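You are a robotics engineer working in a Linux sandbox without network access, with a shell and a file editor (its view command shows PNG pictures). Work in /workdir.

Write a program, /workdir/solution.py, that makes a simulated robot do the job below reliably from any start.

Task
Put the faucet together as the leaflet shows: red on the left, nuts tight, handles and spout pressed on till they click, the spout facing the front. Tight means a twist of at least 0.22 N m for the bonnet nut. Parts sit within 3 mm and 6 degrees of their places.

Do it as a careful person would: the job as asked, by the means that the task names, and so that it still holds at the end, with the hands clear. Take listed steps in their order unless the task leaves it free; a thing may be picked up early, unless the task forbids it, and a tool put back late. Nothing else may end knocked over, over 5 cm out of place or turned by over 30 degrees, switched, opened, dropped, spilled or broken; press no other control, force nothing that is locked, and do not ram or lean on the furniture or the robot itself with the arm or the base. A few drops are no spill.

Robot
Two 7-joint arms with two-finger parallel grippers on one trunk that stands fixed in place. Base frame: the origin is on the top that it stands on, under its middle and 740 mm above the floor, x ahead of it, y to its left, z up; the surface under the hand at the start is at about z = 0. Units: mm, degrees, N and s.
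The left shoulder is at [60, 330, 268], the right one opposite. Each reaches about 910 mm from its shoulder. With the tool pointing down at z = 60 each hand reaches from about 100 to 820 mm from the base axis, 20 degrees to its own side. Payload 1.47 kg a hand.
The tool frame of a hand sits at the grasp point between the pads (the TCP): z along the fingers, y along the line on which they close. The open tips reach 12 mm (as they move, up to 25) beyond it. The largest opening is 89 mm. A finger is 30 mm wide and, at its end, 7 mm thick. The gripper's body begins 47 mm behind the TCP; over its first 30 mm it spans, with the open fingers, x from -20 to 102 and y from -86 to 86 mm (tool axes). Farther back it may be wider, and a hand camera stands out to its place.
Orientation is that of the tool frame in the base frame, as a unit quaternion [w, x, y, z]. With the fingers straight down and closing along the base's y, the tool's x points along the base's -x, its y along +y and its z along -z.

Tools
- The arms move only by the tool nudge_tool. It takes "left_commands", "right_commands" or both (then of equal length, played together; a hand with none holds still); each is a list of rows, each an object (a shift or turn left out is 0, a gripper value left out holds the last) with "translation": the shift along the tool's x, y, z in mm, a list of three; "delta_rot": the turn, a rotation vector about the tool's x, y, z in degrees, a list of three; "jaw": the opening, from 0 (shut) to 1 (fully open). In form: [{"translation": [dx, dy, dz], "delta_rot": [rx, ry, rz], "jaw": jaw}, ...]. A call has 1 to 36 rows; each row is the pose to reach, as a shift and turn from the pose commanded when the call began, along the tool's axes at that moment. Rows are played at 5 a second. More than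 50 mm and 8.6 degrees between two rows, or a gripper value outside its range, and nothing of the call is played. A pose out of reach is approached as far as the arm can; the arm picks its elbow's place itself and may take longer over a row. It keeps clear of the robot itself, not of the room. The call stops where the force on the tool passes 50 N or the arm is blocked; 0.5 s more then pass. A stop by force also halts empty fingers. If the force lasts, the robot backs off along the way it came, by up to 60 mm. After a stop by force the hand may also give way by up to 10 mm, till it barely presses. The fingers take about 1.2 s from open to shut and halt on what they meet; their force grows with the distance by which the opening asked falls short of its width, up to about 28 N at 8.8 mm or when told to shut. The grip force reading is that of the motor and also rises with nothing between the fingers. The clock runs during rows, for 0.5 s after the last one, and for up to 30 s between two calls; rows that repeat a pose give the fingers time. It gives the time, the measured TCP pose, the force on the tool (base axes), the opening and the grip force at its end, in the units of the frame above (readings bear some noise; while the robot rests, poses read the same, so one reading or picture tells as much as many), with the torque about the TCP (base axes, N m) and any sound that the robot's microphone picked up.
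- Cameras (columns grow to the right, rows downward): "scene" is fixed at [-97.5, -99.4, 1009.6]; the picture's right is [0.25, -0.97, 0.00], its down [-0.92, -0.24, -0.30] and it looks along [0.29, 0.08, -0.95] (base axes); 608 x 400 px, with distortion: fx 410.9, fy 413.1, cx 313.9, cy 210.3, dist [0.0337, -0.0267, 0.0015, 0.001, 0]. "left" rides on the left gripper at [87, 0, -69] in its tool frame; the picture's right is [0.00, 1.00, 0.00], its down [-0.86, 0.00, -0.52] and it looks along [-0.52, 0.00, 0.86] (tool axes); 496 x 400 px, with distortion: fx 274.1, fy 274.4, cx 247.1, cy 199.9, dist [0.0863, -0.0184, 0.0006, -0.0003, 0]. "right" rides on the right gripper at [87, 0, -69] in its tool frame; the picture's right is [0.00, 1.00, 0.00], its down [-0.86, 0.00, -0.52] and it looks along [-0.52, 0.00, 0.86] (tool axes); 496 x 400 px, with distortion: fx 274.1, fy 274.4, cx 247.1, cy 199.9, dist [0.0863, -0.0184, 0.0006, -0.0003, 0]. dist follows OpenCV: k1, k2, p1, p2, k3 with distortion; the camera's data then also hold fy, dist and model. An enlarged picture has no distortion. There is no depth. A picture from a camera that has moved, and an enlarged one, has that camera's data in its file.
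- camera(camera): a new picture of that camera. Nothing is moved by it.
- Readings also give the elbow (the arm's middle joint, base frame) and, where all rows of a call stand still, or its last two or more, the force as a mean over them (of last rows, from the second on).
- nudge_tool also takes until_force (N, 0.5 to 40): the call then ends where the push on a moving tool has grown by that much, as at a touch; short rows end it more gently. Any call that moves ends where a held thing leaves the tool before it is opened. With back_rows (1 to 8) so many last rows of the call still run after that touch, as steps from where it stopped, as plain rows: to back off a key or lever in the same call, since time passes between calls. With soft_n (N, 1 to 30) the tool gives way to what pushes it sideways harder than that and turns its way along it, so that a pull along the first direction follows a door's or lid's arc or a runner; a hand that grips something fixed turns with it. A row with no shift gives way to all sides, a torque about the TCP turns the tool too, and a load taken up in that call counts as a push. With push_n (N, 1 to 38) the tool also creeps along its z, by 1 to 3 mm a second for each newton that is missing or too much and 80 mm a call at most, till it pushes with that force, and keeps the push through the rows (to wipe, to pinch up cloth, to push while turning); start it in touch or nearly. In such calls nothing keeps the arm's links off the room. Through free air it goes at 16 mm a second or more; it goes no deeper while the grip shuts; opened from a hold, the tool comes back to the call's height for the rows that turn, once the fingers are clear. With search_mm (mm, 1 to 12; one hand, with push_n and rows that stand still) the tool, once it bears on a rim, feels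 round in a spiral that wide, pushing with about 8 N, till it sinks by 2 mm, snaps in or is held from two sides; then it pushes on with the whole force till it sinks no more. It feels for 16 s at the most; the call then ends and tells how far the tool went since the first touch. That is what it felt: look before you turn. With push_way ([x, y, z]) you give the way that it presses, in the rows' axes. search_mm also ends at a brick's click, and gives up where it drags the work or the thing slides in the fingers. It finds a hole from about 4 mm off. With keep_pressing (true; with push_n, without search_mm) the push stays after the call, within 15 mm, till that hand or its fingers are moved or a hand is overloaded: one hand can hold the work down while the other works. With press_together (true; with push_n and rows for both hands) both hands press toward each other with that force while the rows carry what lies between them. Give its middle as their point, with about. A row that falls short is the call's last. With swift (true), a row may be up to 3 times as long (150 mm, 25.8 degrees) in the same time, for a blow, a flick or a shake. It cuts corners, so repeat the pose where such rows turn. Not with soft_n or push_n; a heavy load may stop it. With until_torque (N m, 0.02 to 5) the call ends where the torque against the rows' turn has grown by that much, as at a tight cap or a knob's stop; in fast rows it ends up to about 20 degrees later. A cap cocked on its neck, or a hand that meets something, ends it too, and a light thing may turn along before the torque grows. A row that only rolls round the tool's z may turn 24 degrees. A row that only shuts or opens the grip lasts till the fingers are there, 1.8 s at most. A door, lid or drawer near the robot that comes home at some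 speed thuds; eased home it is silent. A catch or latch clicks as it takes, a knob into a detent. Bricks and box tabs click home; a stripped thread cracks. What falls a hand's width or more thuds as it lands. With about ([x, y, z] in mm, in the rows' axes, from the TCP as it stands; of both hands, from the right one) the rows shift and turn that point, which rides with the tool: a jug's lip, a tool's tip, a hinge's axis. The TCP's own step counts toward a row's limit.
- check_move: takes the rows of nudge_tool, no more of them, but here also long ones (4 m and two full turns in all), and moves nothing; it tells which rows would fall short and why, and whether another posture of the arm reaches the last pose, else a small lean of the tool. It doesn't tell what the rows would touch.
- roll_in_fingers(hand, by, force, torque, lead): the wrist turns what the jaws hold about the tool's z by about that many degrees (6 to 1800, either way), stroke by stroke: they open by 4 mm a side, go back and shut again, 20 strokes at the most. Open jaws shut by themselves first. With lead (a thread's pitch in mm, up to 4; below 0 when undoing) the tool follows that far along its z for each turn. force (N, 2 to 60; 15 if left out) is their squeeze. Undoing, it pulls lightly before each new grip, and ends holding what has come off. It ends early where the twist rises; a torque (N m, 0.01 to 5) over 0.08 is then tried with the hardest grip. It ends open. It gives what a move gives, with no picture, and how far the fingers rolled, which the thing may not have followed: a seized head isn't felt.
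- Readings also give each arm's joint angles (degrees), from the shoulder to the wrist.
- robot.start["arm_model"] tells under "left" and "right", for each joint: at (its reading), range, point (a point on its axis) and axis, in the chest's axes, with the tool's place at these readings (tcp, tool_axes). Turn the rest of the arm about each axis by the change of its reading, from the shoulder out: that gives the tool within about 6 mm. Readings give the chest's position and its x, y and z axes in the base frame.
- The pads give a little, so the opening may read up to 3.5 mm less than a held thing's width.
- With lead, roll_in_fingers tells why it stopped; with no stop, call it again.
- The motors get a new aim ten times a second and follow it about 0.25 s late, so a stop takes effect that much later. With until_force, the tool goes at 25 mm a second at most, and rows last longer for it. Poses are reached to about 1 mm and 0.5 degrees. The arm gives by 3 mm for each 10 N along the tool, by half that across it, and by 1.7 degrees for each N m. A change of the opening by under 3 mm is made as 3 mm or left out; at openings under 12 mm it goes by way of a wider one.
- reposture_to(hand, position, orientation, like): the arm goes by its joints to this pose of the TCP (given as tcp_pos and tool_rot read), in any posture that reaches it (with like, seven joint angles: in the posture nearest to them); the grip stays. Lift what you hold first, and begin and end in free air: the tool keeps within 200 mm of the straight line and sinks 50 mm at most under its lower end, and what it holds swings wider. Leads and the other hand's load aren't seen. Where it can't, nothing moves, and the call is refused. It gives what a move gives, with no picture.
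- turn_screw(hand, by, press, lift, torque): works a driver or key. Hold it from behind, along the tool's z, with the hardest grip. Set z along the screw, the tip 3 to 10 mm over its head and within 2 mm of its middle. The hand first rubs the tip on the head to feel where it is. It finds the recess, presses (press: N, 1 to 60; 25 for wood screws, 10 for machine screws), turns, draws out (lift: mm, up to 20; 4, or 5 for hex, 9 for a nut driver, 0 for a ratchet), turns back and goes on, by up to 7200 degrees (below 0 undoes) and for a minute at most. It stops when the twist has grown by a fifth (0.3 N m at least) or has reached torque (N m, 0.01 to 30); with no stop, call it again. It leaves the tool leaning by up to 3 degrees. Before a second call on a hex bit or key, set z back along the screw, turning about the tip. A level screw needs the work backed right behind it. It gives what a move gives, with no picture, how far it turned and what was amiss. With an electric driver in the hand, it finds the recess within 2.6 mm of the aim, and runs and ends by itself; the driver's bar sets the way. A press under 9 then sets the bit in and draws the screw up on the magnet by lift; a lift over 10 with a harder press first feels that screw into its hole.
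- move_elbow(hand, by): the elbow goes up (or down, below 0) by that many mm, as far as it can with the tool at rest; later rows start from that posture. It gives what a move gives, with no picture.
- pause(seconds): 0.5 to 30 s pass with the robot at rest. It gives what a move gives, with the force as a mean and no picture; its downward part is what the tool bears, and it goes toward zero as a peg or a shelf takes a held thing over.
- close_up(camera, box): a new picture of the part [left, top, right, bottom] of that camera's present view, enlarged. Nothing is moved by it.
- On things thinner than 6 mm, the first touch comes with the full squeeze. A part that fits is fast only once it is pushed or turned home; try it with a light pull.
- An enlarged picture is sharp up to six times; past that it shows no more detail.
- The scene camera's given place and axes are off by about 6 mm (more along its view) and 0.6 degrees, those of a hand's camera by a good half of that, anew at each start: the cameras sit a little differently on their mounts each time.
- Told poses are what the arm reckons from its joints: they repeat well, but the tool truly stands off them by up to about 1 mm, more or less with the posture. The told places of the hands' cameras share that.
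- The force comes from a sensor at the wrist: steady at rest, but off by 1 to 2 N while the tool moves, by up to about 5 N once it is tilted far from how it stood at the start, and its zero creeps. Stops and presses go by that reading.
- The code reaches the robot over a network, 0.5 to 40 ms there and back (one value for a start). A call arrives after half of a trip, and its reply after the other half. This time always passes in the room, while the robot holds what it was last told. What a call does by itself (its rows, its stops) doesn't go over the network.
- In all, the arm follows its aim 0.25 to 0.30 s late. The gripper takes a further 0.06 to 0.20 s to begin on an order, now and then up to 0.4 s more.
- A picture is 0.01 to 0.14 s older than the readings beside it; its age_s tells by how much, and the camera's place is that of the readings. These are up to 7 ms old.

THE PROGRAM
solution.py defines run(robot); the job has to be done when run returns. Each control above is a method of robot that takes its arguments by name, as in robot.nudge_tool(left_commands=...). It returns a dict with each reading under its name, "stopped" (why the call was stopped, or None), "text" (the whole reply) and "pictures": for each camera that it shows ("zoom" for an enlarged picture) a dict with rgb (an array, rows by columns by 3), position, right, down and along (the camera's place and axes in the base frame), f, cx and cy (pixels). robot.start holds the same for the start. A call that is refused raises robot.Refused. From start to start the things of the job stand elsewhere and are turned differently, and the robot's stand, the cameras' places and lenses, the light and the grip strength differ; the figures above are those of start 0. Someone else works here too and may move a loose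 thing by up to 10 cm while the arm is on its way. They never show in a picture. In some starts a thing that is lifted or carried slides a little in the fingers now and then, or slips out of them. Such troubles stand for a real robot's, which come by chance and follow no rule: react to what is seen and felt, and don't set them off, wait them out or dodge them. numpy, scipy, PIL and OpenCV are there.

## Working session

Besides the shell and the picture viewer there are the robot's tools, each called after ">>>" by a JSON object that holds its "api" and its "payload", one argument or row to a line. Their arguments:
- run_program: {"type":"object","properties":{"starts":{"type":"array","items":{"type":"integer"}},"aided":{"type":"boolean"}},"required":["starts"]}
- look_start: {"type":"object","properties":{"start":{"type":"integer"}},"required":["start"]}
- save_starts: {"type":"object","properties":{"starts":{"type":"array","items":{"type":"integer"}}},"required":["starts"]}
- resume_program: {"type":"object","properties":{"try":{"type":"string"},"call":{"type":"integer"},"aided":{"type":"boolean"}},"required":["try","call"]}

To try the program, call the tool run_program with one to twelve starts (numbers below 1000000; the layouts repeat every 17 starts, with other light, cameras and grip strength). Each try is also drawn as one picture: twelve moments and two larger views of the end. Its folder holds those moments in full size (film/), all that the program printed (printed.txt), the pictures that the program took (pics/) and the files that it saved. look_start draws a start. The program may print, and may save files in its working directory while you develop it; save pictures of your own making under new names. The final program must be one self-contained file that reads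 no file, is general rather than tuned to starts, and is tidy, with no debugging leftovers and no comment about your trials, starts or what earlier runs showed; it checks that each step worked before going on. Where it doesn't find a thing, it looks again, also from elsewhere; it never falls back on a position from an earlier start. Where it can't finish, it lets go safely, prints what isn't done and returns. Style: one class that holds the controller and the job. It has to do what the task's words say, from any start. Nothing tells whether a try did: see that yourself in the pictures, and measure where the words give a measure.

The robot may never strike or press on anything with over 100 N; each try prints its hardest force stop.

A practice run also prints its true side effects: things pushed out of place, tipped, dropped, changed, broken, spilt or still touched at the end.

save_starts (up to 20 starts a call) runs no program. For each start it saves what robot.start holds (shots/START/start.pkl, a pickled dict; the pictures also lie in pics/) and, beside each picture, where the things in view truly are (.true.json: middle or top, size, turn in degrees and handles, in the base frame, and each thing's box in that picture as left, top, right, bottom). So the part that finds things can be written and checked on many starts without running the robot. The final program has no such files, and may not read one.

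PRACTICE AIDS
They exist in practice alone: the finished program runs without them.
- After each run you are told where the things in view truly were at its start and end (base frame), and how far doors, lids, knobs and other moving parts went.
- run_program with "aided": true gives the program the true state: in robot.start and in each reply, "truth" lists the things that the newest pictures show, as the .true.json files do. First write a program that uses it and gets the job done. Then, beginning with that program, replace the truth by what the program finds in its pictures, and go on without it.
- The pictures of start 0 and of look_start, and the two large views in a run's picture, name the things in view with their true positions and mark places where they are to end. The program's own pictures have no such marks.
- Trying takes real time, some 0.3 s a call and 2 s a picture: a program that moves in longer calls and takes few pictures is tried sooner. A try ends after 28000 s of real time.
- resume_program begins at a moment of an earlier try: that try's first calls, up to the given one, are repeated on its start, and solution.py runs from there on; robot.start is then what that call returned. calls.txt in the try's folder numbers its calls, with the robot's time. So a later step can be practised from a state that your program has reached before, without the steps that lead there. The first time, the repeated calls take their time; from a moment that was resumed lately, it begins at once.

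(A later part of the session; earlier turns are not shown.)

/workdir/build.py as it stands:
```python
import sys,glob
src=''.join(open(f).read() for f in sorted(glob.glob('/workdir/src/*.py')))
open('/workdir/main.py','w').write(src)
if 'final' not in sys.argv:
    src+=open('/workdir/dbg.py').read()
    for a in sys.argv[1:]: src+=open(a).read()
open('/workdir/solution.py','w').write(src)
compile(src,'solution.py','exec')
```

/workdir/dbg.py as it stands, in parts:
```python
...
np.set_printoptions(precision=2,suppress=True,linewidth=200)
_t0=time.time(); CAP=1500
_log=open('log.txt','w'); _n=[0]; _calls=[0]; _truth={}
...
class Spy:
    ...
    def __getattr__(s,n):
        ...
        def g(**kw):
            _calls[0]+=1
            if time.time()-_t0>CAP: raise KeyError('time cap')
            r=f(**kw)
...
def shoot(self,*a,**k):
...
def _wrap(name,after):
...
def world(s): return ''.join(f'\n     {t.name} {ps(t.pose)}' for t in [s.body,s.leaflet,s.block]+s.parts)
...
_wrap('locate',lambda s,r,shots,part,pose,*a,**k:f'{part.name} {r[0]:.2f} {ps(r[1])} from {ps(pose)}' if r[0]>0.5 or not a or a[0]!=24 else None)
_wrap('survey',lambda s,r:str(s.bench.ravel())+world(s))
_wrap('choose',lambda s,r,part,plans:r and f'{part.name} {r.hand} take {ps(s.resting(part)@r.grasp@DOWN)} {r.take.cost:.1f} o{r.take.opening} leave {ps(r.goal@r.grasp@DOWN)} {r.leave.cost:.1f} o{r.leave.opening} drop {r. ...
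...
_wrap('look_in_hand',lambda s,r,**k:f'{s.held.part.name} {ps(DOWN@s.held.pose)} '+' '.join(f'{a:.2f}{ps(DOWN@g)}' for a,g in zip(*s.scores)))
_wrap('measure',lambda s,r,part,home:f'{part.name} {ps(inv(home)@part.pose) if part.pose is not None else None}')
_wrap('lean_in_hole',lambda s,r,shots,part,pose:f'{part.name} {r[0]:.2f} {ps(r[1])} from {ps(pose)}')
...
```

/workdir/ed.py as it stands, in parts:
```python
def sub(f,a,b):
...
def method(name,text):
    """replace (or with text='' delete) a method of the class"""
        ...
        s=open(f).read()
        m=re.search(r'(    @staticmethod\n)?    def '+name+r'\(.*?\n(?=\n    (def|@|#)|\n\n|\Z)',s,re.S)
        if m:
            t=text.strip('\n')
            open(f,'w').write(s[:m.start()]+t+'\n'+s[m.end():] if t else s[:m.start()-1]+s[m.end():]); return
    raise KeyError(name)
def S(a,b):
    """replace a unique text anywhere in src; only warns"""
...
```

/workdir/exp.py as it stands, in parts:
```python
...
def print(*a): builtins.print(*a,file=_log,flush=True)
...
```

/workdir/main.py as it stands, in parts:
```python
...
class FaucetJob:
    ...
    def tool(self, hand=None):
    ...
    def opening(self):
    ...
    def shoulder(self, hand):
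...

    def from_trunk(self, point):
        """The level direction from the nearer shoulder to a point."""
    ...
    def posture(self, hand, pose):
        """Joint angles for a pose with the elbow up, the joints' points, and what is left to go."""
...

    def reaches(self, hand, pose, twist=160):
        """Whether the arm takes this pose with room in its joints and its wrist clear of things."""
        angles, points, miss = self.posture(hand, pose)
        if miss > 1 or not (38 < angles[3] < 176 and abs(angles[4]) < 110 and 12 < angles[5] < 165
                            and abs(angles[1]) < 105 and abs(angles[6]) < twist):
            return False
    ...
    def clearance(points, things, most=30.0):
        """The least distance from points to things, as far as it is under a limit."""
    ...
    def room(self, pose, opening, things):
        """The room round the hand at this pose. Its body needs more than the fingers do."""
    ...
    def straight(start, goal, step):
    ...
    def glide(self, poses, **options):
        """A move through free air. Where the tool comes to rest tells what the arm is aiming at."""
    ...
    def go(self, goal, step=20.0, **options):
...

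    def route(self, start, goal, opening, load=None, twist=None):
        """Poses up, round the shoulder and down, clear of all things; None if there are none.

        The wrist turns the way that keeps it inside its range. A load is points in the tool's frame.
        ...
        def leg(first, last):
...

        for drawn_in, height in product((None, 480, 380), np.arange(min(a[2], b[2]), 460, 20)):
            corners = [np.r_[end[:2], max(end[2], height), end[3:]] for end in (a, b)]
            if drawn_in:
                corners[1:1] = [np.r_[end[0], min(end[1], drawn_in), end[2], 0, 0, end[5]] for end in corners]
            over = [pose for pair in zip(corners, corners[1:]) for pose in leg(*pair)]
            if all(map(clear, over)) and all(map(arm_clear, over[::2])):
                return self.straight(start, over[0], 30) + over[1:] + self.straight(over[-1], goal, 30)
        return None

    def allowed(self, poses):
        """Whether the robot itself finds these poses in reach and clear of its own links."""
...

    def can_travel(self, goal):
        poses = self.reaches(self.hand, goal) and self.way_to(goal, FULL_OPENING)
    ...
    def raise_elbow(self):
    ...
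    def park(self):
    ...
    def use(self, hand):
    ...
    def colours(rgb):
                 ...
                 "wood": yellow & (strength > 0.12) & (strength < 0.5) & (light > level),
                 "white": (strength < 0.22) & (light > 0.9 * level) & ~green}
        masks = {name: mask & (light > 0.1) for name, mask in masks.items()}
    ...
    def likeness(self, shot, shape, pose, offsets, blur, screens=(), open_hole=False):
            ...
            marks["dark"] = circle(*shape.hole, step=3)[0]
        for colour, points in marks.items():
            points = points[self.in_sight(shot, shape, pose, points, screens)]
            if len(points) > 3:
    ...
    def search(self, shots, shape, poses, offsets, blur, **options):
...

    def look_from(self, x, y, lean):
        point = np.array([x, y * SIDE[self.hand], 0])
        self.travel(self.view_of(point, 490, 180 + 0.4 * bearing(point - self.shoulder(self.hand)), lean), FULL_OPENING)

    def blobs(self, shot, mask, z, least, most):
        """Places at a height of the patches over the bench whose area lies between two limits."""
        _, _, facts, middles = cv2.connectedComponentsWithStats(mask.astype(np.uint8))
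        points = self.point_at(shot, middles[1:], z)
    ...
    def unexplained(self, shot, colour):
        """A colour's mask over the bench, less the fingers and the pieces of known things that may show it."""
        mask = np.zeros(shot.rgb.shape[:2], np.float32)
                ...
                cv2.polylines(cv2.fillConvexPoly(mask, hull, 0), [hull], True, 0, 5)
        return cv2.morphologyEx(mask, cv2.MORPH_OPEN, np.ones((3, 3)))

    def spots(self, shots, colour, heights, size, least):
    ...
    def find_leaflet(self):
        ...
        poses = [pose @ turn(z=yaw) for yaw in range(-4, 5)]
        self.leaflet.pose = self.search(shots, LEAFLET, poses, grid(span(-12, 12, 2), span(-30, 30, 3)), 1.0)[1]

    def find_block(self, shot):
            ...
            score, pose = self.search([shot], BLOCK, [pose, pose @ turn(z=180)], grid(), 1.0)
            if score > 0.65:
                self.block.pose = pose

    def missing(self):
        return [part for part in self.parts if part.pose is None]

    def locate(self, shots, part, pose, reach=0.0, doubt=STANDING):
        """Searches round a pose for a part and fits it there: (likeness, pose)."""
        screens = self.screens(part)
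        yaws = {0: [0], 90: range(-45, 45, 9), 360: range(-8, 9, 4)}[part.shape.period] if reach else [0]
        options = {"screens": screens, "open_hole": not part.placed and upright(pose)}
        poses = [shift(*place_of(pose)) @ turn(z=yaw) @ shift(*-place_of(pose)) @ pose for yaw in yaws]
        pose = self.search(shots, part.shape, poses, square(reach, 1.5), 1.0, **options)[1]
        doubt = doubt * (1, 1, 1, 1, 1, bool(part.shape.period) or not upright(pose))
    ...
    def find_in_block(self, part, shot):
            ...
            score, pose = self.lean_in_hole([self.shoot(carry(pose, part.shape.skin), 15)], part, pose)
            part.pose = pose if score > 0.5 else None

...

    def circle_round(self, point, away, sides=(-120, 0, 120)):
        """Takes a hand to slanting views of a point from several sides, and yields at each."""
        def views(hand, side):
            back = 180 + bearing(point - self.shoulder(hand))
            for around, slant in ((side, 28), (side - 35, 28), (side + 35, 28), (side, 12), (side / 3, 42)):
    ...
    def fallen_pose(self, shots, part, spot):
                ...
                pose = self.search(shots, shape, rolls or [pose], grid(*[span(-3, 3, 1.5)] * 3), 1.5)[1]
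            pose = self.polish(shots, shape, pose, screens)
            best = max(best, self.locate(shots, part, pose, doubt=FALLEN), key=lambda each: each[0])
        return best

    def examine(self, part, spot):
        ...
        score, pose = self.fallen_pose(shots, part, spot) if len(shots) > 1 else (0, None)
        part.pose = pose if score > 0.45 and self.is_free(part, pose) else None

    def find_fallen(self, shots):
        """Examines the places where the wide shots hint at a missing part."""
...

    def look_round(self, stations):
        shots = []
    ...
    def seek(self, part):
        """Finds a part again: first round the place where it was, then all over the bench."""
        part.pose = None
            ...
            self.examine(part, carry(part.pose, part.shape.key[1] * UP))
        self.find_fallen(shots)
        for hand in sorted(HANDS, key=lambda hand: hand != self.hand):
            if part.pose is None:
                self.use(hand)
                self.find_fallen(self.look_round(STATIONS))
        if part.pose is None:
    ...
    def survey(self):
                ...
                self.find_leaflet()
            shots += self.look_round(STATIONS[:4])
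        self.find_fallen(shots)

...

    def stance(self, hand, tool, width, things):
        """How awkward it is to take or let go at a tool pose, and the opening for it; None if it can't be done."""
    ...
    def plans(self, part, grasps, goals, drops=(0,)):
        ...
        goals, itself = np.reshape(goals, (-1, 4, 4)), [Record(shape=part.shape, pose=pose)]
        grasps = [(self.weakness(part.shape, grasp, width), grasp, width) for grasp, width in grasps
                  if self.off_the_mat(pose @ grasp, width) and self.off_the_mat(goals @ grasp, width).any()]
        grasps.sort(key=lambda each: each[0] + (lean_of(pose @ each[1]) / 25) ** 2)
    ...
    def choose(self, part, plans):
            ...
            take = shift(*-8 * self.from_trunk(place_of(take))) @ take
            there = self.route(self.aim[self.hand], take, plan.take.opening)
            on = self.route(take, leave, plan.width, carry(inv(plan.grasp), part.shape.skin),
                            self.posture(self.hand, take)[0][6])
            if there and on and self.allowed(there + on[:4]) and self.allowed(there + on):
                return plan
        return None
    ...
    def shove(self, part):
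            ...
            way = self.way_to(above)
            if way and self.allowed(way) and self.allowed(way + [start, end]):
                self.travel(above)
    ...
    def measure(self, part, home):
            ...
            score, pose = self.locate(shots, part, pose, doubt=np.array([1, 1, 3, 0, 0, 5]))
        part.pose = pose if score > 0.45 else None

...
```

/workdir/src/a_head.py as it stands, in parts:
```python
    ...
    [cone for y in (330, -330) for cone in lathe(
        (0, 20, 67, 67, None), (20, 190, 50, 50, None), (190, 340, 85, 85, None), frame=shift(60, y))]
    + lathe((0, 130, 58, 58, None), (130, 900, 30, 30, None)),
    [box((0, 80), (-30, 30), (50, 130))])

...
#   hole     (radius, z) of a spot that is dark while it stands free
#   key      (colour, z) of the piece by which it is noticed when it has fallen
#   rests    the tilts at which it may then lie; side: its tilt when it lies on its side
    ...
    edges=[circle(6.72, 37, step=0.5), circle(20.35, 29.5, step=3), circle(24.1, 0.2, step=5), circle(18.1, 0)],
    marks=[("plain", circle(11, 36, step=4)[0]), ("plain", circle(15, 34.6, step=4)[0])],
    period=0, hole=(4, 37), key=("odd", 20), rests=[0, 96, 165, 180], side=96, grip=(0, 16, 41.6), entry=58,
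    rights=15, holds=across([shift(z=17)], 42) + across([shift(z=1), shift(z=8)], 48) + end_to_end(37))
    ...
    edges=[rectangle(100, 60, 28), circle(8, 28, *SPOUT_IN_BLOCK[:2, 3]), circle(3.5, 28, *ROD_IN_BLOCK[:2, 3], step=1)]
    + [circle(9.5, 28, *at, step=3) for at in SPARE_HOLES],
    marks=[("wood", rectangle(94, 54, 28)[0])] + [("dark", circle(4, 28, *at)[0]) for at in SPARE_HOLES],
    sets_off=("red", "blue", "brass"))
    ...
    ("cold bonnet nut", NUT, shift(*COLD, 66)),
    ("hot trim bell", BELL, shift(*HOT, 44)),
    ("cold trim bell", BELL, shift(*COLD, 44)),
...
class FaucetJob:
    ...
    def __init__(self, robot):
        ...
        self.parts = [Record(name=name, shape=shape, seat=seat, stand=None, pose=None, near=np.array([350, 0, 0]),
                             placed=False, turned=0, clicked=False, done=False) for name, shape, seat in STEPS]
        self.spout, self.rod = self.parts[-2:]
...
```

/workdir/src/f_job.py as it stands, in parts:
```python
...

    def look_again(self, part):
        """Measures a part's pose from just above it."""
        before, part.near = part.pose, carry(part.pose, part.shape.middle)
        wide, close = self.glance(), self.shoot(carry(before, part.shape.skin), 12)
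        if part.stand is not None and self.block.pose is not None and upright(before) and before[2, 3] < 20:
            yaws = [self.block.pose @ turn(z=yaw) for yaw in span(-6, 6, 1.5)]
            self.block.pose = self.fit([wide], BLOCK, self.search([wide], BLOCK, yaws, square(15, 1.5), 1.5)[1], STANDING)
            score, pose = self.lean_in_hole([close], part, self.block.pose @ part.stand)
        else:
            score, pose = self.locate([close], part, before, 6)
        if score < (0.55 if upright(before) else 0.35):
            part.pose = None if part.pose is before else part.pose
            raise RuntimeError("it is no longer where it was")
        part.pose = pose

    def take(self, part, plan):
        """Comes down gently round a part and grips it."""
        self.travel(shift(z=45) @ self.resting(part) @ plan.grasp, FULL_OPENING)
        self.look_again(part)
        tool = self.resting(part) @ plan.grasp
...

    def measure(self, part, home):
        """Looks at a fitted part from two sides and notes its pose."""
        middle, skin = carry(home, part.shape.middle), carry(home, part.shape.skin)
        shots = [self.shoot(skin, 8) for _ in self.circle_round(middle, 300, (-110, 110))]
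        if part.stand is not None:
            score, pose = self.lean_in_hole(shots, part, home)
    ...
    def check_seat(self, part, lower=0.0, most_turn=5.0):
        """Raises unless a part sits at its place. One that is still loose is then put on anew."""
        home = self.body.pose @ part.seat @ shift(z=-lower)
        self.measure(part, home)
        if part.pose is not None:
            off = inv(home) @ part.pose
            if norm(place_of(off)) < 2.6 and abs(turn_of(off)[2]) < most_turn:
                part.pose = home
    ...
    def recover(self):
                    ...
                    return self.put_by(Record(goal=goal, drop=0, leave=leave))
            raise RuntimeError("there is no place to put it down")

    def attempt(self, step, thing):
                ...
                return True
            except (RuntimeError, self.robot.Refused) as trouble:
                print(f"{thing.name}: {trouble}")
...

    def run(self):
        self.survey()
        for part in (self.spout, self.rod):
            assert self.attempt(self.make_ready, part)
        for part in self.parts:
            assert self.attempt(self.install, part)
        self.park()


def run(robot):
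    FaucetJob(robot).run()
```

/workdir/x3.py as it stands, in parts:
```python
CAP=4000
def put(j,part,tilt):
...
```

```bash
cd /workdir && python3 - <<'E'
from ed import *
S('''"white": (strength < 0.22) & (light > 0.9 * level) & ~green}''','''"white": (strength < np.where(yellow, 0.14, 0.22)) & (light > 0.9 * level) & ~green}''')
S('''for at in SPARE_HOLES],
    sets_off=("red", "blue", "brass"))''','''for at in SPARE_HOLES],
    sets_off=("red", "blue", "brass", "white"))''')
S('''(190, 340, 85, 85, None), frame=shift(60, y))]
    + lathe((0, 130, 58, 58, None), (130, 900, 30, 30, None)),
    [box((0, 80), (-30, 30), (50, 130))])''','''(190, 560, 85, 85, None), frame=shift(60, y))]
    + lathe((0, 130, 58, 58, None), (130, 900, 30, 30, None)),
    [box((0, 80), (-30, 30), (50, 130))] + [box((-40, 20), (y - 25, y + 25), (20, 90)) for y in (330, -330)])''')
# bell marks only upright
S('''    marks=[("plain", circle(11, 36, step=4)[0]), ("plain", circle(15, 34.6, step=4)[0])],
    period=0, hole=(4, 37),''','''    mirror=np.vstack([circle(11, 36, step=4)[0], circle(15, 34.6, step=4)[0]]),
    period=0, hole=(4, 37),''')
S('''#   key      (colour''','''#   mirror   points that show the ceiling while it is upright
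#   key      (colour''')
S('''        for colour, points in marks.items():
            points = points[self.in_sight''','''        if upright(pose) and hasattr(shape, "mirror"):
            marks["plain"] = shape.mirror
        for colour, points in marks.items():
            points = points[self.in_sight''')
S('''        return cv2.morphologyEx(mask, cv2.MORPH_OPEN, np.ones((3, 3)))
''','''        mask = cv2.morphologyEx(mask, cv2.MORPH_OPEN, np.ones((3, 3)))
        _, labels, facts, _ = cv2.connectedComponentsWithStats(mask.astype(np.uint8))
        arms = (facts[:, cv2.CC_STAT_AREA] > (70 * shot.f / shot.pose[2, 3]) ** 2) & (colour == "white")
        return mask * ~arms[labels]
''')
S('less the fingers and the pieces of known things that may show it','less the robot and the pieces of known things that may show it')
S('''            pose = self.polish(shots, shape, pose, screens)
            best = max(best, self.locate(shots, part, pose, doubt=FALLEN), key=lambda each: each[0])
''','''            score, pose = self.locate(shots, part, self.polish(shots, shape, pose, screens), doubt=FALLEN)
            skin = carry(pose, shape.skin)
            afloat = self.clearance(skin, screens, skin[:, 2].min())
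            if afloat < 4 and self.is_free(part, pose):
                best = max(best, (score, pose), key=lambda each: each[0])
''')
S('part.pose = pose if score > 0.45 and self.is_free(part, pose) else None','part.pose = pose if score > 0.45 else None')
method('find_fallen','''
    def find_fallen(self, part, shots):
        """Examines the places where the wide shots hint at a missing part. Chrome shines white on the block."""
        key, size = part.shape.key[0], 7 if part.shape.radius < 45 else 3
        for colour in [key] + ["white"] * (key == "odd"):
            for spot in self.spots(shots, colour, span(8, 72, 8), size, 0.25)[:3] if part.pose is None else ():
                if part.pose is None:
                    self.examine(part, spot)
''')
S('''        self.find_fallen(shots)
        for hand in sorted''','''        self.find_fallen(part, shots)
        for hand in sorted''')
S('self.find_fallen(self.look_round(STATIONS))','self.find_fallen(part, self.look_round())')
S('''            shots += self.look_round(STATIONS[:4])
        self.find_fallen(shots)''','''            shots += self.look_round()
        for part in self.missing():
            self.find_fallen(part, shots)''')
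method('look_round','''
    def look_round(self):
        """Glances over the working hand's side of the bench for as long as parts are missing."""
        return [self.glance() for station in STATIONS if self.missing() and self.look_from(*station)]
''')
method('look_from','''
    def look_from(self, x, y, lean):
        """Takes the hand high over a place on its own side. Tells if it got there."""
        point = np.array([x, y * SIDE[self.hand], 0])
        view = self.view_of(point, 490, 180 + 0.4 * bearing(point - self.shoulder(self.hand)), lean)
        return self.gets_to(view, FULL_OPENING)
''')
method('can_travel','')
method('way_to','''
    def way_to(self, goal, opening=0.0):
        """A route from here that the robot allows; else None."""
        load = carry(self.held.pose, self.held.part.shape.skin) if self.held else None
        routes = self.routes(self.aim[self.hand], goal, max(self.opening(), opening), load)
        return next(filter(self.allowed, routes), None)
''')
method('travel','''
    def gets_to(self, goal, opening=None):
        """Travels to a pose if there is a way to it. Tells if there was."""
        poses = self.way_to(goal, opening or 0)
        if poses:
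            self.glide(poses, opening=opening)
            self.raise_elbow()
        return bool(poses)

    def travel(self, goal, opening=None):
        if not self.gets_to(goal, opening):
            raise RuntimeError("there is no clear way for the hand")
''')
S('''    def route(self, start, goal, opening, load=None, twist=None):
        """Poses up, round the shoulder and down, clear of all things; None if there are none.
''','''    def routes(self, start, goal, opening, load=None, twist=None):
        """Lists of poses up, round the shoulder and down, clear of all things: direct, or with the arm drawn in.
''')
S('''        for drawn_in, height in product((None, 480, 380), np.arange(min(a[2], b[2]), 460, 20)):
            corners = [np.r_[end[:2], max(end[2], height), end[3:]] for end in (a, b)]
            if drawn_in:
                corners[1:1] = [np.r_[end[0], min(end[1], drawn_in), end[2], 0, 0, end[5]] for end in corners]
            over = [pose for pair in zip(corners, corners[1:]) for pose in leg(*pair)]
            if all(map(clear, over)) and all(map(arm_clear, over[::2])):
                return self.straight(start, over[0], 30) + over[1:] + self.straight(over[-1], goal, 30)
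        return None
''','''        for radius in (None, 480, 360):
            for height in np.arange(min(a[2], b[2]), 460, 20):
                corners = [np.r_[end[:2], max(end[2], height), end[3:]] for end in (a, b)]
                if radius:
                    corners[1:1] = [np.r_[SIDE[hand] * max(SIDE[hand] * angle, -50), radius, z, 0, 0, yaw]
                                    for angle, _, z, _, _, yaw in corners]
                over = [pose for pair in zip(corners, corners[1:]) for pose in leg(*pair)]
                if all(map(clear, over)) and all(map(arm_clear, over[::2])):
                    yield self.straight(start, over[0], 30) + over[1:] + self.straight(over[-1], goal, 30)
                    break
''')
S('''            there = self.route(self.aim[self.hand], take, plan.take.opening)
            on = self.route(take, leave, plan.width, carry(inv(plan.grasp), part.shape.skin),
                            self.posture(self.hand, take)[0][6])
            if there and on and self.allowed(there + on[:4]) and self.allowed(there + on):
''','''            there = self.way_to(take, plan.take.opening)
            onward = self.routes(take, leave, plan.width, carry(inv(plan.grasp), part.shape.skin),
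                                 self.posture(self.hand, take)[0][6])
            if there and any(self.allowed(there + on[:4]) and self.allowed(there + on) for on in onward):
''')
S('if way and self.allowed(way) and self.allowed(way + [start, end]):','if way and self.allowed(way + [start, end]):')
method('circle_round','''
    def views(self, hand, point, away, side):
        """Tool poses for a slanting view of a point from about this side, well away from the other arm."""
        back, other = 180 + bearing(point - self.shoulder(hand)), self.shoulder(hand) * (1, -1, 1)
        for around, slant in ((side, 28), (side - 35, 28), (side + 35, 28), (side, 12), (side / 3, 42), (180 + side / 3, 20)):
            tip = about(shift(*point) @ turn(z=back + around), turn(y=slant))
            if self.clearance(carry(tip, point + grid(zs=span(100, away, 20))), [self.stands, self.leaflet]) < 15:
                continue
            poses = {yaw: tip @ self.view_of(point, away, back + yaw, 18) for yaw in range(-120, 121, 30)}
            for _, pose in sorted(poses.items(), key=lambda each: lean_of(each[1]) + 0.2 * abs(each[0])):
                if (norm((place_of(pose) - other)[:2]) > 300 and self.room(pose, FULL_OPENING, self.things()) > 25
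                        and self.reaches(hand, pose)):
                    yield pose

    def circle_round(self, point, away, sides=(-120, 0, 120)):
        """Takes a hand to views of a point from several sides, and yields at each."""
        def choice(hand):
            return sum(len(list(islice(self.views(hand, point, away, side), 6))) for side in sides), hand == self.hand

        self.use(max(HANDS, key=choice))
        for side in sides:
            if any(self.gets_to(view, FULL_OPENING) for view in islice(self.views(self.hand, point, away, side), 0, 24, 2)):
                yield
''')
E
cat > t9.py <<'E'
from oh import *
j=job()
shots=[load('runs/024_start5/'+f,j) for f in ('s227','s228','s229')]
p=part_of(j,'hot trim'); r=j.fallen_pose(shots,p,np.array([462,532,32.])); print(r[0],ps(r[1]),carry(r[1],18*UP))
shots=[load('runs/024_start5/'+f,j) for f in ('s185','s186','s187')]
r=j.fallen_pose(shots,p,np.array([458,530,25.])); print(r[0],ps(r[1]),carry(r[1],18*UP),[t for t in shots[0].truth if 'bell' in t['name']])
shots=[load('runs/024_start5/'+f,j) for f in ('s053','s055','s057')]
print(j.spots(shots,'white',span(8,72,8),3,0.25))
for pt in ((215,340,0),(26,-189,0),(88,-3,0),(70,220,0),(470,50,0),(370,-250,60),(320,0,60),(600,-500,0)):
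    print(pt,[[len(list(j.views(h,np.array(pt,float),a,s))) for s in (-120,0,120)] for a in (330,420) for h in HANDS])
E
python3 t9.py
```

```text
0.7284233879610991 [456.8,547.7,24.6][-154.9,84.4,132.6] [462.2  530.62  22.99]
0.6111595720166343 [471.4,519.0,26.1][178.4,79.7,-40.5] [457.58 530.06  22.85] [{'name': 'trim bell', 'centre': [458.0, 530.0, 23.0], 'size': [48.0, 48.0, 36.0], 'yaw': -130.0, 'tilt': 95, 'foot_top_z': [-7.0, 52.0]}]
[array([234., 288.,  40.])]
(215, 340, 0) [[31, 9, 29], [0, 0, 2], [37, 9, 33], [0, 2, 6]]
(26, -189, 0) [[1, 0, 0], [20, 0, 14], [6, 3, 4], [27, 0, 20]]
(88, -3, 0) [[22, 3, 4], [4, 2, 25], [22, 1, 5], [5, 1, 22]]
(70, 220, 0) [[14, 2, 11], [0, 0, 2], [25, 5, 17], [1, 4, 6]]
(470, 50, 0) [[29, 34, 39], [29, 31, 26], [29, 35, 30], [20, 34, 24]]
(370, -250, 60) [[18, 19, 3], [43, 17, 43], [15, 21, 0], [41, 17, 42]]
(320, 0, 60) [[41, 27, 34], [34, 27, 41], [35, 25, 24], [24, 25, 35]]
(600, -500, 0) [[3, 11, 2], [20, 29, 26], [3, 15, 2], [16, 35, 23]]
```

```bash
cd /workdir && python3 - <<'E'
from ed import *
S('"open_hole": not part.placed and upright(pose)','"open_hole": upright(pose) and pose[2, 3] < 10')
S('''placed=False, turned=0, clicked=False, done=False) for name, shape, seat in STEPS]''','''tried=[], placed=False, turned=0, clicked=False, done=False)
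                      for name, shape, seat in STEPS]''')
S('''            if score > 0.65:
                self.block.pose = pose
''','''            if score > 0.65:
                self.note_block(pose)

    def in_block(self, part):
        return (part.stand is not None and self.block.pose is not None and part.pose is not None
                and upright(part.pose) and part.pose[2, 3] < 20)

    def note_block(self, pose):
        """What stands in the block goes along with it."""
        for part in filter(self.in_block, self.parts):
            part.pose = pose @ inv(self.block.pose) @ part.pose
        self.block.pose = pose
''')
S('part.pose = pose if score > 0.5 else None','part.pose = pose if score > (0.45 if part is self.spout else 0.62) else None')
method('look_again','''
    def look_again(self, part):
        """Measures a part's pose from just above it."""
        before, part.near = part.pose, carry(part.pose, part.shape.middle)
        wide, close = self.glance(), self.shoot(carry(before, part.shape.skin), 12)
        if self.in_block(part):
            yaws = [self.block.pose @ turn(z=yaw) for yaw in span(-6, 6, 1.5)]
            self.note_block(self.fit([wide], BLOCK, self.search([wide], BLOCK, yaws, square(15, 1.5), 1.5)[1], STANDING))
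            score, pose = self.lean_in_hole([close], part, self.block.pose @ part.stand)
        else:
            score, pose = self.locate([close], part, before, 6)
        if score < (0.55 if upright(before) and part is not self.spout else 0.35):
            part.pose = None
            raise RuntimeError("it is no longer where it was")
        part.pose = pose
''')
S('''        self.travel(shift(z=45) @ self.resting(part) @ plan.grasp, FULL_OPENING)
''','''        part.tried.append(self.resting(part) @ plan.grasp)
        self.travel(shift(z=45) @ part.tried[-1], FULL_OPENING)
''')
S('''        grasps = [(self.weakness(part.shape, grasp, width), grasp, width) for grasp, width in grasps
                  if self.off_the_mat''','''        grasps = [(self.weakness(part.shape, grasp, width) + 8 * self.times_tried(part, pose @ grasp), grasp, width)
                  for grasp, width in grasps
                  if self.off_the_mat''')
S('''    def stance(self''','''    @staticmethod
    def times_tried(part, tool):
        return sum(norm((tool - old)[:3, :3]) < 0.5 and norm(place_of(tool - old)) < 15 for old in part.tried)

    def stance(self''')
S('''        self.find_fallen(part, shots)
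        for hand in sorted''','''        home = self.body.pose @ part.seat
        if part.pose is None and norm((part.near - place_of(home))[:2]) < 80:
            self.measure(part, home, (-150, 40, 150))
        self.find_fallen(part, shots)
        for hand in sorted''')
S('first round the place where it was, then all over the bench','round the place where it was, on its seat, then all over the bench')
S('''    def measure(self, part, home):
        """Looks at a fitted part from two sides and notes its pose."""''','''    def measure(self, part, home, sides=(-110, 110)):
        """Looks at a part on its seat from some sides and notes its pose."""''')
S('''self.circle_round(middle, 300, (-110, 110))]
''','''self.circle_round(middle, 300, sides)]
        if not shots:
            raise RuntimeError("no camera gets a view of its seat")
''')
method('survey','''
    def survey(self, _):
        """Calibrates both cameras at the faucet body and looks over the bench."""
        for self.hand in HANDS:
            self.go(shift(z=max(0, 360 - self.tool()[2, 3])) @ self.tool(), 40)
        shots = []
        for hand in HANDS:
            self.use(hand)
            if hand not in self.body_seen_by:
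                self.calibrate()
            if self.leaflet.pose is None:
                self.find_leaflet()
            shots += self.look_round()
        for part in self.missing():
            self.find_fallen(part, shots)
''')
S('''            raise RuntimeError("there is no place to put it down")
''','''            self.sink(shift(z=-self.tool()[2, 3]) @ self.tool(), 2)
            self.let_go(self.tool() @ self.held.pose, self.opening() + 7)
            part.pose = None

    def withdraw(self, _):
        self.recover()
        self.park()
''')
S('except (RuntimeError, self.robot.Refused) as trouble','except (RuntimeError, ValueError, self.robot.Refused) as trouble')
method('run','''
    def run(self):
        if self.attempt(self.survey, self.body):
            for part in (self.spout, self.rod):  # fallen, they may lie across the faucet body
                self.attempt(self.make_ready, part)
            for part in self.parts:
                if not self.attempt(self.install, part):
                    break
        self.attempt(self.withdraw, self.stands)
        undone = [part.name for part in self.parts if not part.done]
        print("Not fitted: " + ", ".join(undone) if undone else "The faucet is put together.")
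''')
sub('dbg.py',"_wrap('survey',lambda s,r:","_wrap('survey',lambda s,r,_:")
sub('dbg.py',"lambda s,r,part,home:","lambda s,r,part,home,*a:")
E
sed -n '/def run(self)/,$p' src/f_job.py; grep -n "look_from" src/*.py
python3 build.py
```

```text
    def run(self):
        if self.attempt(self.survey, self.body):
            for part in (self.spout, self.rod):  # fallen, they may lie across the faucet body
                self.attempt(self.make_ready, part)
            for part in self.parts:
                if not self.attempt(self.install, part):
                    break
        self.attempt(self.withdraw, self.stands)
        undone = [part.name for part in self.parts if not part.done]
        print("Not fitted: " + ", ".join(undone) if undone else "The faucet is put together.")


def run(robot):
    FaucetJob(robot).run()
src/d_find.py:10:    def look_from(self, x, y, lean):
src/d_find.py:63:            self.look_from(*station)
src/d_find.py:109:            self.look_from(x + 170, y * SIDE[self.hand] + aside, 36)
src/d_find.py:274:        return [self.glance() for station in STATIONS if self.missing() and self.look_from(*station)]
```

>>> {"api": "run_program", "payload": {
  "starts": [0,1,2,3,6,8],
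  "aided": true
}}

```text
start 0: the program ran to its end; ended at 1228 s after 653 calls; force stops 0; side effects: none; picture: runs/025_start0/film.png
truly, at the start (base frame, mm): hot cartridge middle [284.0, -5.0, 28.0], turned 160.0 degrees; trim bell middle [217.0, 51.0, 18.0], turned -128.0 degrees; cold cartridge middle [161.0, 274.0, 28.0], turned 174.0 degrees; trim bell middle [240.0, -87.0, 18.0], turned -48.0 degrees; spout collar middle [430.0, -221.0, 12.0], turned -44.0 degrees; lift rod middle [327.0, 302.0, 66.0], turned -72.0 degrees; bonnet nut middle [257.0, -159.0, 7.0], turned -119.0 degrees; hot handle middle [369.0, -370.0, 16.0], turned -88.0 degrees; bonnet nut middle [137.0, -233.0, 7.0], turned -98.0 degrees; cold handle middle [344.0, -281.0, 16.0], turned -123.0 degrees; faucet spout middle [382.0, 207.0, 84.0], turned -72.0 degrees; drilled block middle [375.0, 246.0, 14.0], turned -72.0 degrees; leaflet middle [602.0, -75.0, 133.0], turned -87.0 degrees
truly, at the end (base frame, mm): trim bell middle [369.0, -101.0, 62.0], turned -128.0 degrees; trim bell middle [370.0, 1.0, 62.0], turned -48.0 degrees; spout collar middle [363.0, -50.0, 56.0], turned 17.0 degrees; lift rod middle [327.0, 302.0, 66.0], turned -72.0 degrees; hot handle middle [370.0, 1.0, 101.0], turned 0.0 degrees; cold handle middle [370.0, -101.0, 101.0], turned -90.0 degrees; faucet spout middle [324.0, -49.0, 125.0], turned -92.0 degrees; leaflet middle [602.0, -75.0, 133.0], turned -87.0 degrees; head cover middle [405.0, 1002.0, 50.0], turned -90.0 degrees
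CRASH KeyError: 'time cap'

start 1: the program ran to its end; ended at 950 s after 579 calls; force stops 0; side effects: none; picture: runs/025_start1/film.png
truly, at the start (base frame, mm): hot cartridge middle [161.0, 191.0, 28.0], turned -126.0 degrees; trim bell middle [508.0, -142.0, 18.0], turned 11.0 degrees; cold cartridge middle [278.0, 162.0, 28.0], turned -174.0 degrees; trim bell middle [238.0, -99.0, 18.0], turned -57.0 degrees; spout collar middle [391.0, -484.0, 12.0], turned -23.0 degrees; lift rod middle [398.0, 244.0, 66.0], turned -79.0 degrees; bonnet nut middle [223.0, -342.0, 7.0], turned -115.0 degrees; hot handle middle [362.0, -407.0, 16.0], turned -89.0 degrees; bonnet nut middle [220.0, -435.0, 7.0], turned 49.0 degrees; cold handle middle [508.0, -365.0, 16.0], turned -85.0 degrees; faucet spout middle [440.0, 142.0, 84.0], turned -79.0 degrees; leaflet middle [671.0, -138.0, 133.0], turned -90.0 degrees; drilled block middle [438.0, 182.0, 14.0], turned -79.0 degrees
truly, at the end (base frame, mm): hot cartridge middle [370.0, -99.0, 73.0], turned -157.0 degrees; trim bell middle [508.0, -142.0, 18.0], turned 11.0 degrees; cold cartridge middle [370.0, -201.0, 73.0], turned 156.0 degrees; trim bell middle [238.0, -99.0, 18.0], turned -57.0 degrees; spout collar middle [391.0, -484.0, 12.0], turned -23.0 degrees; lift rod middle [398.0, 244.0, 66.0], turned -79.0 degrees; bonnet nut middle [370.0, -201.0, 68.0], turned 72.0 degrees; hot handle middle [362.0, -407.0, 16.0], turned -89.0 degrees; bonnet nut middle [370.0, -99.0, 68.0], turned 105.0 degrees; cold handle middle [508.0, -365.0, 16.0], turned -85.0 degrees; faucet spout middle [440.0, 142.0, 84.0], turned -79.0 degrees; leaflet middle [671.0, -138.0, 133.0], turned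 -90.0 degrees; drilled block middle [438.0, 182.0, 14.0], turned -79.0 degrees
CRASH KeyError: 'time cap'

start 2: the program ran to its end; ended at 1117 s after 557 calls; force stops 0; side effects: fc hot handle is still touched; picture: runs/025_start2/film.png
truly, at the start (base frame, mm): hot cartridge middle [190.0, 76.0, 28.0], turned -168.0 degrees; trim bell middle [295.0, -607.0, 18.0], turned 12.0 degrees; cold cartridge middle [289.0, -29.0, 28.0], turned -43.0 degrees; trim bell middle [280.0, -178.0, 18.0], turned 10.0 degrees; spout collar middle [176.0, -264.0, 12.0], turned -78.0 degrees; lift rod middle [373.0, 189.0, 66.0], turned -86.0 degrees; bonnet nut middle [199.0, -388.0, 7.0], turned 56.0 degrees; hot handle middle [404.0, -534.0, 16.0], turned -63.0 degrees; bonnet nut middle [264.0, -453.0, 7.0], turned -106.0 degrees; cold handle middle [498.0, -336.0, 16.0], turned -58.0 degrees; faucet spout middle [403.0, 83.0, 84.0], turned -86.0 degrees; drilled block middle [406.0, 123.0, 14.0], turned -86.0 degrees; leaflet middle [660.0, -306.0, 133.0], turned -92.0 degrees
truly, at the end (base frame, mm): hot cartridge middle [370.0, -149.0, 73.0], turned 148.0 degrees; trim bell middle [371.0, -251.0, 62.0], turned 113.0 degrees; cold cartridge middle [370.0, -251.0, 73.0], turned -107.0 degrees; trim bell middle [370.0, -149.0, 62.0], turned -35.0 degrees; spout collar middle [363.0, -200.0, 56.0], turned -45.0 degrees; lift rod middle [373.0, 189.0, 66.0], turned -86.0 degrees; hot handle middle [370.0, -149.0, 102.0], turned 0.0 degrees; bonnet nut middle [370.0, -149.0, 68.0], turned -28.0 degrees; cold handle middle [498.0, -336.0, 16.0], turned -58.0 degrees; faucet spout middle [403.0, 83.0, 84.0], turned -86.0 degrees; drilled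 block middle [406.0, 123.0, 14.0], turned -86.0 degrees; leaflet middle [660.0, -306.0, 133.0], turned -92.0 degrees
CRASH KeyError: 'time cap'

start 3: the program ran to its end; ended at 1054 s after 676 calls; force stops 0; side effects: none; picture: runs/025_start3/film.png
truly, at the start (base frame, mm): hot cartridge middle [314.0, 172.0, 28.0], turned -32.0 degrees; trim bell middle [481.0, -49.0, 18.0], turned 177.0 degrees; cold cartridge middle [462.0, 152.0, 28.0], turned 138.0 degrees; trim bell middle [249.0, -337.0, 18.0], turned -105.0 degrees; spout collar middle [280.0, 20.0, 12.0], turned 173.0 degrees; bonnet nut middle [262.0, -77.0, 7.0], turned -103.0 degrees; hot handle middle [395.0, -263.0, 16.0], turned -79.0 degrees; bonnet nut middle [173.0, -210.0, 7.0], turned -139.0 degrees; cold handle middle [424.0, -140.0, 16.0], turned -101.0 degrees; faucet spout middle [278.0, 285.0, 84.0], turned -88.0 degrees; leaflet middle [642.0, -74.0, 133.0], turned -88.0 degrees; drilled block middle [282.0, 325.0, 14.0], turned -88.0 degrees
truly, at the end (base frame, mm): hot cartridge middle [370.0, 101.0, 73.0], turned 89.0 degrees; trim bell middle [371.0, 101.0, 62.0], turned 162.0 degrees; cold cartridge middle [370.0, -1.0, 73.0], turned 138.0 degrees; spout collar middle [364.0, 50.0, 56.0], turned 85.0 degrees; lift rod middle [253.0, 392.0, 66.0], turned -88.0 degrees; hot handle middle [493.0, -270.0, 16.0], turned -119.0 degrees; cold handle middle [424.0, -140.0, 16.0], turned -101.0 degrees; faucet spout middle [278.0, 285.0, 84.0], turned -88.0 degrees; leaflet middle [642.0, -74.0, 133.0], turned -88.0 degrees
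hot handle: a move ended early: stopped in row 5 (right hand): the held thing left the tool; the commanded pose is now the measured one
CRASH KeyError: 'time cap'

start 6: the program ran to its end; ended at 1218 s after 613 calls; force stops 0; side effects: fc spout is still touched; picture: runs/025_start6/film.png
truly, at the start (base frame, mm): hot cartridge middle [199.0, 456.0, 28.0], turned 149.0 degrees; trim bell middle [430.0, -328.0, 18.0], turned 150.0 degrees; cold cartridge middle [358.0, 212.0, 28.0], turned -103.0 degrees; trim bell middle [128.0, -218.0, 18.0], turned -81.0 degrees; spout collar middle [316.0, -339.0, 12.0], turned -112.0 degrees; lift rod middle [196.0, 343.0, 66.0], turned -74.0 degrees; bonnet nut middle [175.0, -34.0, 7.0], turned 96.0 degrees; hot handle middle [333.0, -253.0, 16.0], turned -91.0 degrees; bonnet nut middle [218.0, -105.0, 7.0], turned -91.0 degrees; cold handle middle [456.0, -124.0, 16.0], turned -109.0 degrees; faucet spout middle [247.0, 246.0, 84.0], turned -74.0 degrees; drilled block middle [241.0, 286.0, 14.0], turned -74.0 degrees; leaflet middle [659.0, 23.0, 133.0], turned -91.0 degrees
truly, at the end (base frame, mm): trim bell middle [370.0, 101.0, 62.0], turned -150.0 degrees; cold cartridge middle [370.0, -1.0, 73.0], turned -133.0 degrees; trim bell middle [370.0, -1.0, 62.0], turned -156.0 degrees; spout collar middle [362.0, 50.0, 56.0], turned -37.0 degrees; hot handle middle [370.0, 101.0, 101.0], turned 0.0 degrees; cold handle middle [370.0, -1.0, 101.0], turned -90.0 degrees; faucet spout middle [324.0, 51.0, 125.0], turned -91.0 degrees; drilled block middle [241.0, 286.0, 14.0], turned -74.0 degrees; leaflet middle [659.0, 23.0, 133.0], turned -91.0 degrees
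CRASH KeyError: 'time cap'

start 8: the program ran to its end; ended at 1140 s after 540 calls; force stops 0; side effects: none; picture: runs/025_start8/film.png
truly, at the start (base frame, mm): hot cartridge middle [366.0, 144.0, 28.0], turned 145.0 degrees; trim bell middle [295.0, 14.0, 18.0], turned 59.0 degrees; cold cartridge middle [196.0, -19.0, 28.0], turned -109.0 degrees; trim bell middle [445.0, -487.0, 18.0], turned 32.0 degrees; spout collar middle [273.0, -94.0, 12.0], turned -175.0 degrees; lift rod middle [205.0, 239.0, 66.0], turned -86.0 degrees; bonnet nut middle [195.0, -112.0, 7.0], turned -97.0 degrees; hot handle middle [399.0, -392.0, 16.0], turned -70.0 degrees; bonnet nut middle [374.0, -234.0, 7.0], turned -80.0 degrees; cold handle middle [539.0, -252.0, 16.0], turned -98.0 degrees; faucet spout middle [235.0, 133.0, 84.0], turned -86.0 degrees; leaflet middle [568.0, 58.0, 133.0], turned -88.0 degrees; drilled block middle [237.0, 173.0, 14.0], turned -86.0 degrees
truly, at the end (base frame, mm): hot cartridge middle [370.0, 1.0, 73.0], turned 129.0 degrees; trim bell middle [370.0, 2.0, 62.0], turned 179.0 degrees; cold cartridge middle [370.0, -101.0, 73.0], turned -140.0 degrees; trim bell middle [370.0, -101.0, 62.0], turned 106.0 degrees; spout collar middle [363.0, -50.0, 56.0], turned -157.0 degrees; lift rod middle [205.0, 239.0, 66.0], turned -86.0 degrees; hot handle middle [444.0, -575.0, 16.0], turned 31.0 degrees; cold handle middle [539.0, -252.0, 16.0], turned -98.0 degrees; faucet spout middle [235.0, 133.0, 84.0], turned -86.0 degrees
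hot handle: a move ended early: stopped in row 11 (right hand): the held thing left the tool; the commanded pose is now the measured one
CRASH KeyError: 'time cap'
```

```bash
cd /workdir; for s in 0 1 2 3 6 8; do echo $s $(stat -c %y runs/025_start$s/start.pkl | cut -c12-19) $(stat -c %y runs/025_start$s/log.txt | cut -c12-19) $(grep -c "   check" runs/025_start$s/log.txt) $(grep "^ choose" runs/025_start$s/log.txt | sed 's/.*(\([0-9.]*\)s)/\1/' | tr '\n' ' ') "|" $(grep "^ install\|^     lift rod" runs/025_start$s/log.txt | sed 's/.*(\([0-9]*\).*/\1/' | tr '\n' ' '); done; nproc; uptime
```

```text
0 13:07:47 13:33:00 24 18.4 0.2 0.4 38.0 22.6 0.2 1.4 60.5 20.4 20.0 41.8 3.4 3.5 1.6 | 309 87 126 179 222 83 81 80 94 103 136
1 13:07:47 13:32:54 193 126.7 61.4 14.2 1.6 14.2 237.8 151.9 | 392 274 96 206
2 13:07:59 13:33:03 58 14.5 14.7 20.0 0.9 133.1 45.8 34.7 29.6 0.9 62.7 103.5 2.5 | 333 84 101 183 355 94 105 207
3 13:07:59 13:33:01 216 19.3 19.6 201.0 80.3 14.2 20.6 129.5 57.5 30.3 8.6 | 221 95 88 455 172 76 271 66
6 13:07:47 13:32:48 6 2.4 23.4 14.2 17.0 15.2 26.7 0.4 20.8 50.4 38.8 3.6 4.8 1.8 | 270 102 96 179 188 92 141 104 107 97
8 13:07:47 13:33:08 0 16.2 15.9 16.0 18.3 16.0 29.5 35.2 2.9 0.9 29.5 | 380 99 100 158 175 74 97 70
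2
 13:37:45 up  7:50,  0 users,  load average: 0.03, 0.94, 1.54
```

```bash
cd /workdir && sed -i "s/if time.time()-_t0>CAP/if _calls[0]>CAP/; s/CAP=1500/CAP=2000/" dbg.py && sed -i 's/CAP=4000/CAP=2000/' x3.py; for s in 1 3; do grep "^ choose\|^   check\|^ measure\|^ seek\|^ survey" runs/025_start$s/log.txt | sed 's/   check \([a-z]*\) .*(row [0-9]*: \([a-z ]*\).*/   check \1 \2/; s/\.0\([],]\)/\1/g' | cut -c1-170 | uniq -c -w 16 | cut -c5-; done
```

```text
  1  survey [ -60. -790.    0.  780.  500.    0.]
 82    check right the arm would meet the other arm
  1  choose none (126.7s)
 30    check right the arm would meet the other arm
  1  choose hot cartridge right take [162.2,192.2,56.5][0,14,-120] 1.0 o32.8 leave [370.9,-98.1,101][0,14,-150.1] 2.6 o32.8 drop 0 (61.4s)
  1  measure hot cartridge [-0.5,-0.1,-0.1][0,0,0] (7.2s)
  1  choose cold cartridge right take [277.9,161.6,53.6][0,-0,-120] 0.0 o32.8 leave [369.1,-200.5,98.1][0,-0,-150.1] 1.6 o32.8 drop 0 (14.2s)
  1  measure cold cartridge [-0.1,-0,-0.2][0,0,0] (6.9s)
  1  choose none (1.6s)
  1  choose hot bonnet nut right take [215.1,-435.9,30.2][0,-14,150] 3.5 o56 leave [367.7,-99.9,96.2][0,-14,-150.1] 2.1 o56 drop 0 (14.2s)
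  1  measure hot bonnet nut [-0.1,0.3,-0.1][0,0,0] (8.4s)
 52    check left the arm would meet the other arm
  1  choose none (237.8s)
 29    check left the arm would meet the other arm
  1  choose cold bonnet nut left take [220.2,-342.9,30.2][0,-14,-150] 5.6 o56 leave [370.7,-199.6,96.2][-0,-14,29.9] 3.3 o56 drop 0 (151.9s)
  1  survey [ -50. -530.    0.  780.  690.    0.]
  1  choose hot cartridge right take [314.6,172.8,53.6][0,-0,120] 1.9 o32.8 leave [370.1,101.1,98.1][0,-0,-120] 1.2 o32.8 drop 0 (19.3s)
  1  measure hot cartridge [0,0,0.6][0,0,-0] (8.1s)
  1  choose cold cartridge right take [461.9,152.7,53.6][0,0,-135] 0.6 o32.8 leave [370.2,-0.5,98.1][0,-0,-135] 1.2 o32.8 drop 0 (19.6s)
  1  measure cold cartridge [-0.3,-0.2,0.2][0,0,-0] (8.2s)
 74    check left the arm would meet the other arm
  1  choose none (201.0s)
 26    check left the arm would meet the other arm
  1  choose hot bonnet nut left take [174.9,-210.6,30.2][0,14,120] 1.0 o56 leave [371.7,100.2,96.2][0,14,150] 2.7 o56 drop 0 (80.3s)
  1  measure hot bonnet nut [-0.1,0.4,-0.1][0,0,-0] (7.6s)
  1  choose cold bonnet nut left take [262.6,-74.9,27.3][0,-0,120] 0.0 o56 leave [369.9,-0.5,93.3][0,-0,134.9] 1.2 o56 drop 0 (14.2s)
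  1  measure cold bonnet nut [0.4,-0.3,0.3][0,0,-0] (9.6s)
  1  choose hot trim bell left take [480.8,-49.1,39.6][0,0,135] 0.0 o63.6 leave [370,101.1,83.6][-0,-0,119.9] 1.4 o63.6 drop 0 (20.6s)
  1  measure hot trim bell [0.8,0.1,0.1][0,0,-0] (7.9s)
 88    check left the arm would meet the other arm
  1  choose none (129.5s)
 28    check left the arm would meet the other arm
  1  choose cold trim bell left take [248,-336.7,42.5][-0,14,45] 4.0 o63.6 leave [371.4,-2,86.5][0,14,134.9] 2.2 o63.6 drop 0 (57.5s)
  1  measure cold trim bell [0.1,0.3,0.4][0,0,-0] (8.5s)
  1  choose spout collar left take [280.8,21.3,38.8][0,0,-165] 0.8 o56.4 leave [363,50.3,82.8][0,-0,104.9] 1.4 o56.4 drop 13 (30.3s)
  1  measure spout collar [0.9,0.3,-0.1][0,0,-0] (7.7s)
  1  choose hot handle right take [395.2,-261.9,35.6][0,-0,-168.6] 0.5 o77.6 leave [370,101.1,121.6][0,-0,-90.1] 1.4 o77.6 drop 0 (8.6s)
```

```bash
cd /workdir && python3 - <<'E'
from ed import *
S('''        angles, points, miss = self.posture(hand, pose)
        if miss > 1 or not (38''','''        if self.from_other_arm(hand, carry(pose, -250 * UP)) < 205:
            return False
        angles, points, miss = self.posture(hand, pose)
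        if miss > 1 or not (38''')
S('''    def from_trunk(self, point):''','''    def from_other_arm(self, hand, point):
        return norm((point - self.shoulder(hand) * (1, -1, 1))[:2])

    def from_trunk(self, point):''')
S('''back, other = 180 + bearing(point - self.shoulder(hand)), self.shoulder(hand) * (1, -1, 1)''','''back = 180 + bearing(point - self.shoulder(hand))''')
S('norm((place_of(pose) - other)[:2]) > 300','self.from_other_arm(hand, place_of(pose)) > 300')
S('def reaches(self, hand, pose, twist=160):','def reaches(self, hand, pose):')
S('abs(angles[6]) < twist):','abs(angles[6]) < 160):')
S('''        self.leaflet.pose = self.search(shots, LEAFLET, poses, grid(span(-12, 12, 2), span(-30, 30, 3)), 1.0)[1]
''','''        score, pose = self.search(shots, LEAFLET, poses, grid(span(-12, 12, 2), span(-30, 30, 3)), 1.0)
        if score < 0.4:
            raise RuntimeError("the leaflet is not in sight")
        self.leaflet.pose = pose
''')
E
cat > t9.py <<'E'
from oh import *
j=job()
for r in sorted(glob.glob('runs/02[125]_start*')+glob.glob('runs/019_start*')):
    shots=[load(f,j) for f in sorted(glob.glob(r+'/*find_leaflet.pkl'))]
    s=load(sorted(glob.glob(r+'/s*.pkl'))[-1]); print(r[5:],'%.2f'%j.search(shots,LEAFLET,[s.world['leaflet']],grid(),1.0)[0],end='; ')
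E
python3 t9.py; python3 build.py
```

```text
Traceback (most recent call last):
  File "/workdir/t9.py", line 5, in <module>
    s=load(sorted(glob.glob(r+'/s*.pkl'))[-1]); print(r[5:],'%.2f'%j.search(shots,LEAFLET,[s.world['leaflet']],grid(),1.0)[0],end='; ')
  File "/workdir/oh.py", line 16, in load
    s=Record(**pickle.load(open(f+'.pkl','rb'))); s.rgb=np.array(Image.open(f+'.png').convert('RGB')); s.layers={}; s.name=f
                                                                 ~~~~~~~~~~^^^^^^^^^^
    fp = builtins.open(filename, "rb")
FileNotFoundError: [Errno 2] No such file or directory: 'runs/019_start1/start.png'
```

```bash
cd /workdir && sed -i "s#'/s\*.pkl'#'/s[0-9]*.pkl'#" t9.py && python3 t9.py
```

```text
019_start1 0.80; 019_start2 0.80; 019_start4 0.82; 019_start5 0.79; 019_start6 0.83; 019_start7 0.75; 021_start11 0.84; 021_start13 0.84; 021_start7 0.77; 021_start9 0.80; 022_start11 0.85; 022_start13 0.83; 022_start9 0.80; 025_start0 0.88; 025_start1 0.80; 025_start2 0.80; 025_start3 0.76; 025_start6 0.84; 025_start8 0.82; 
```

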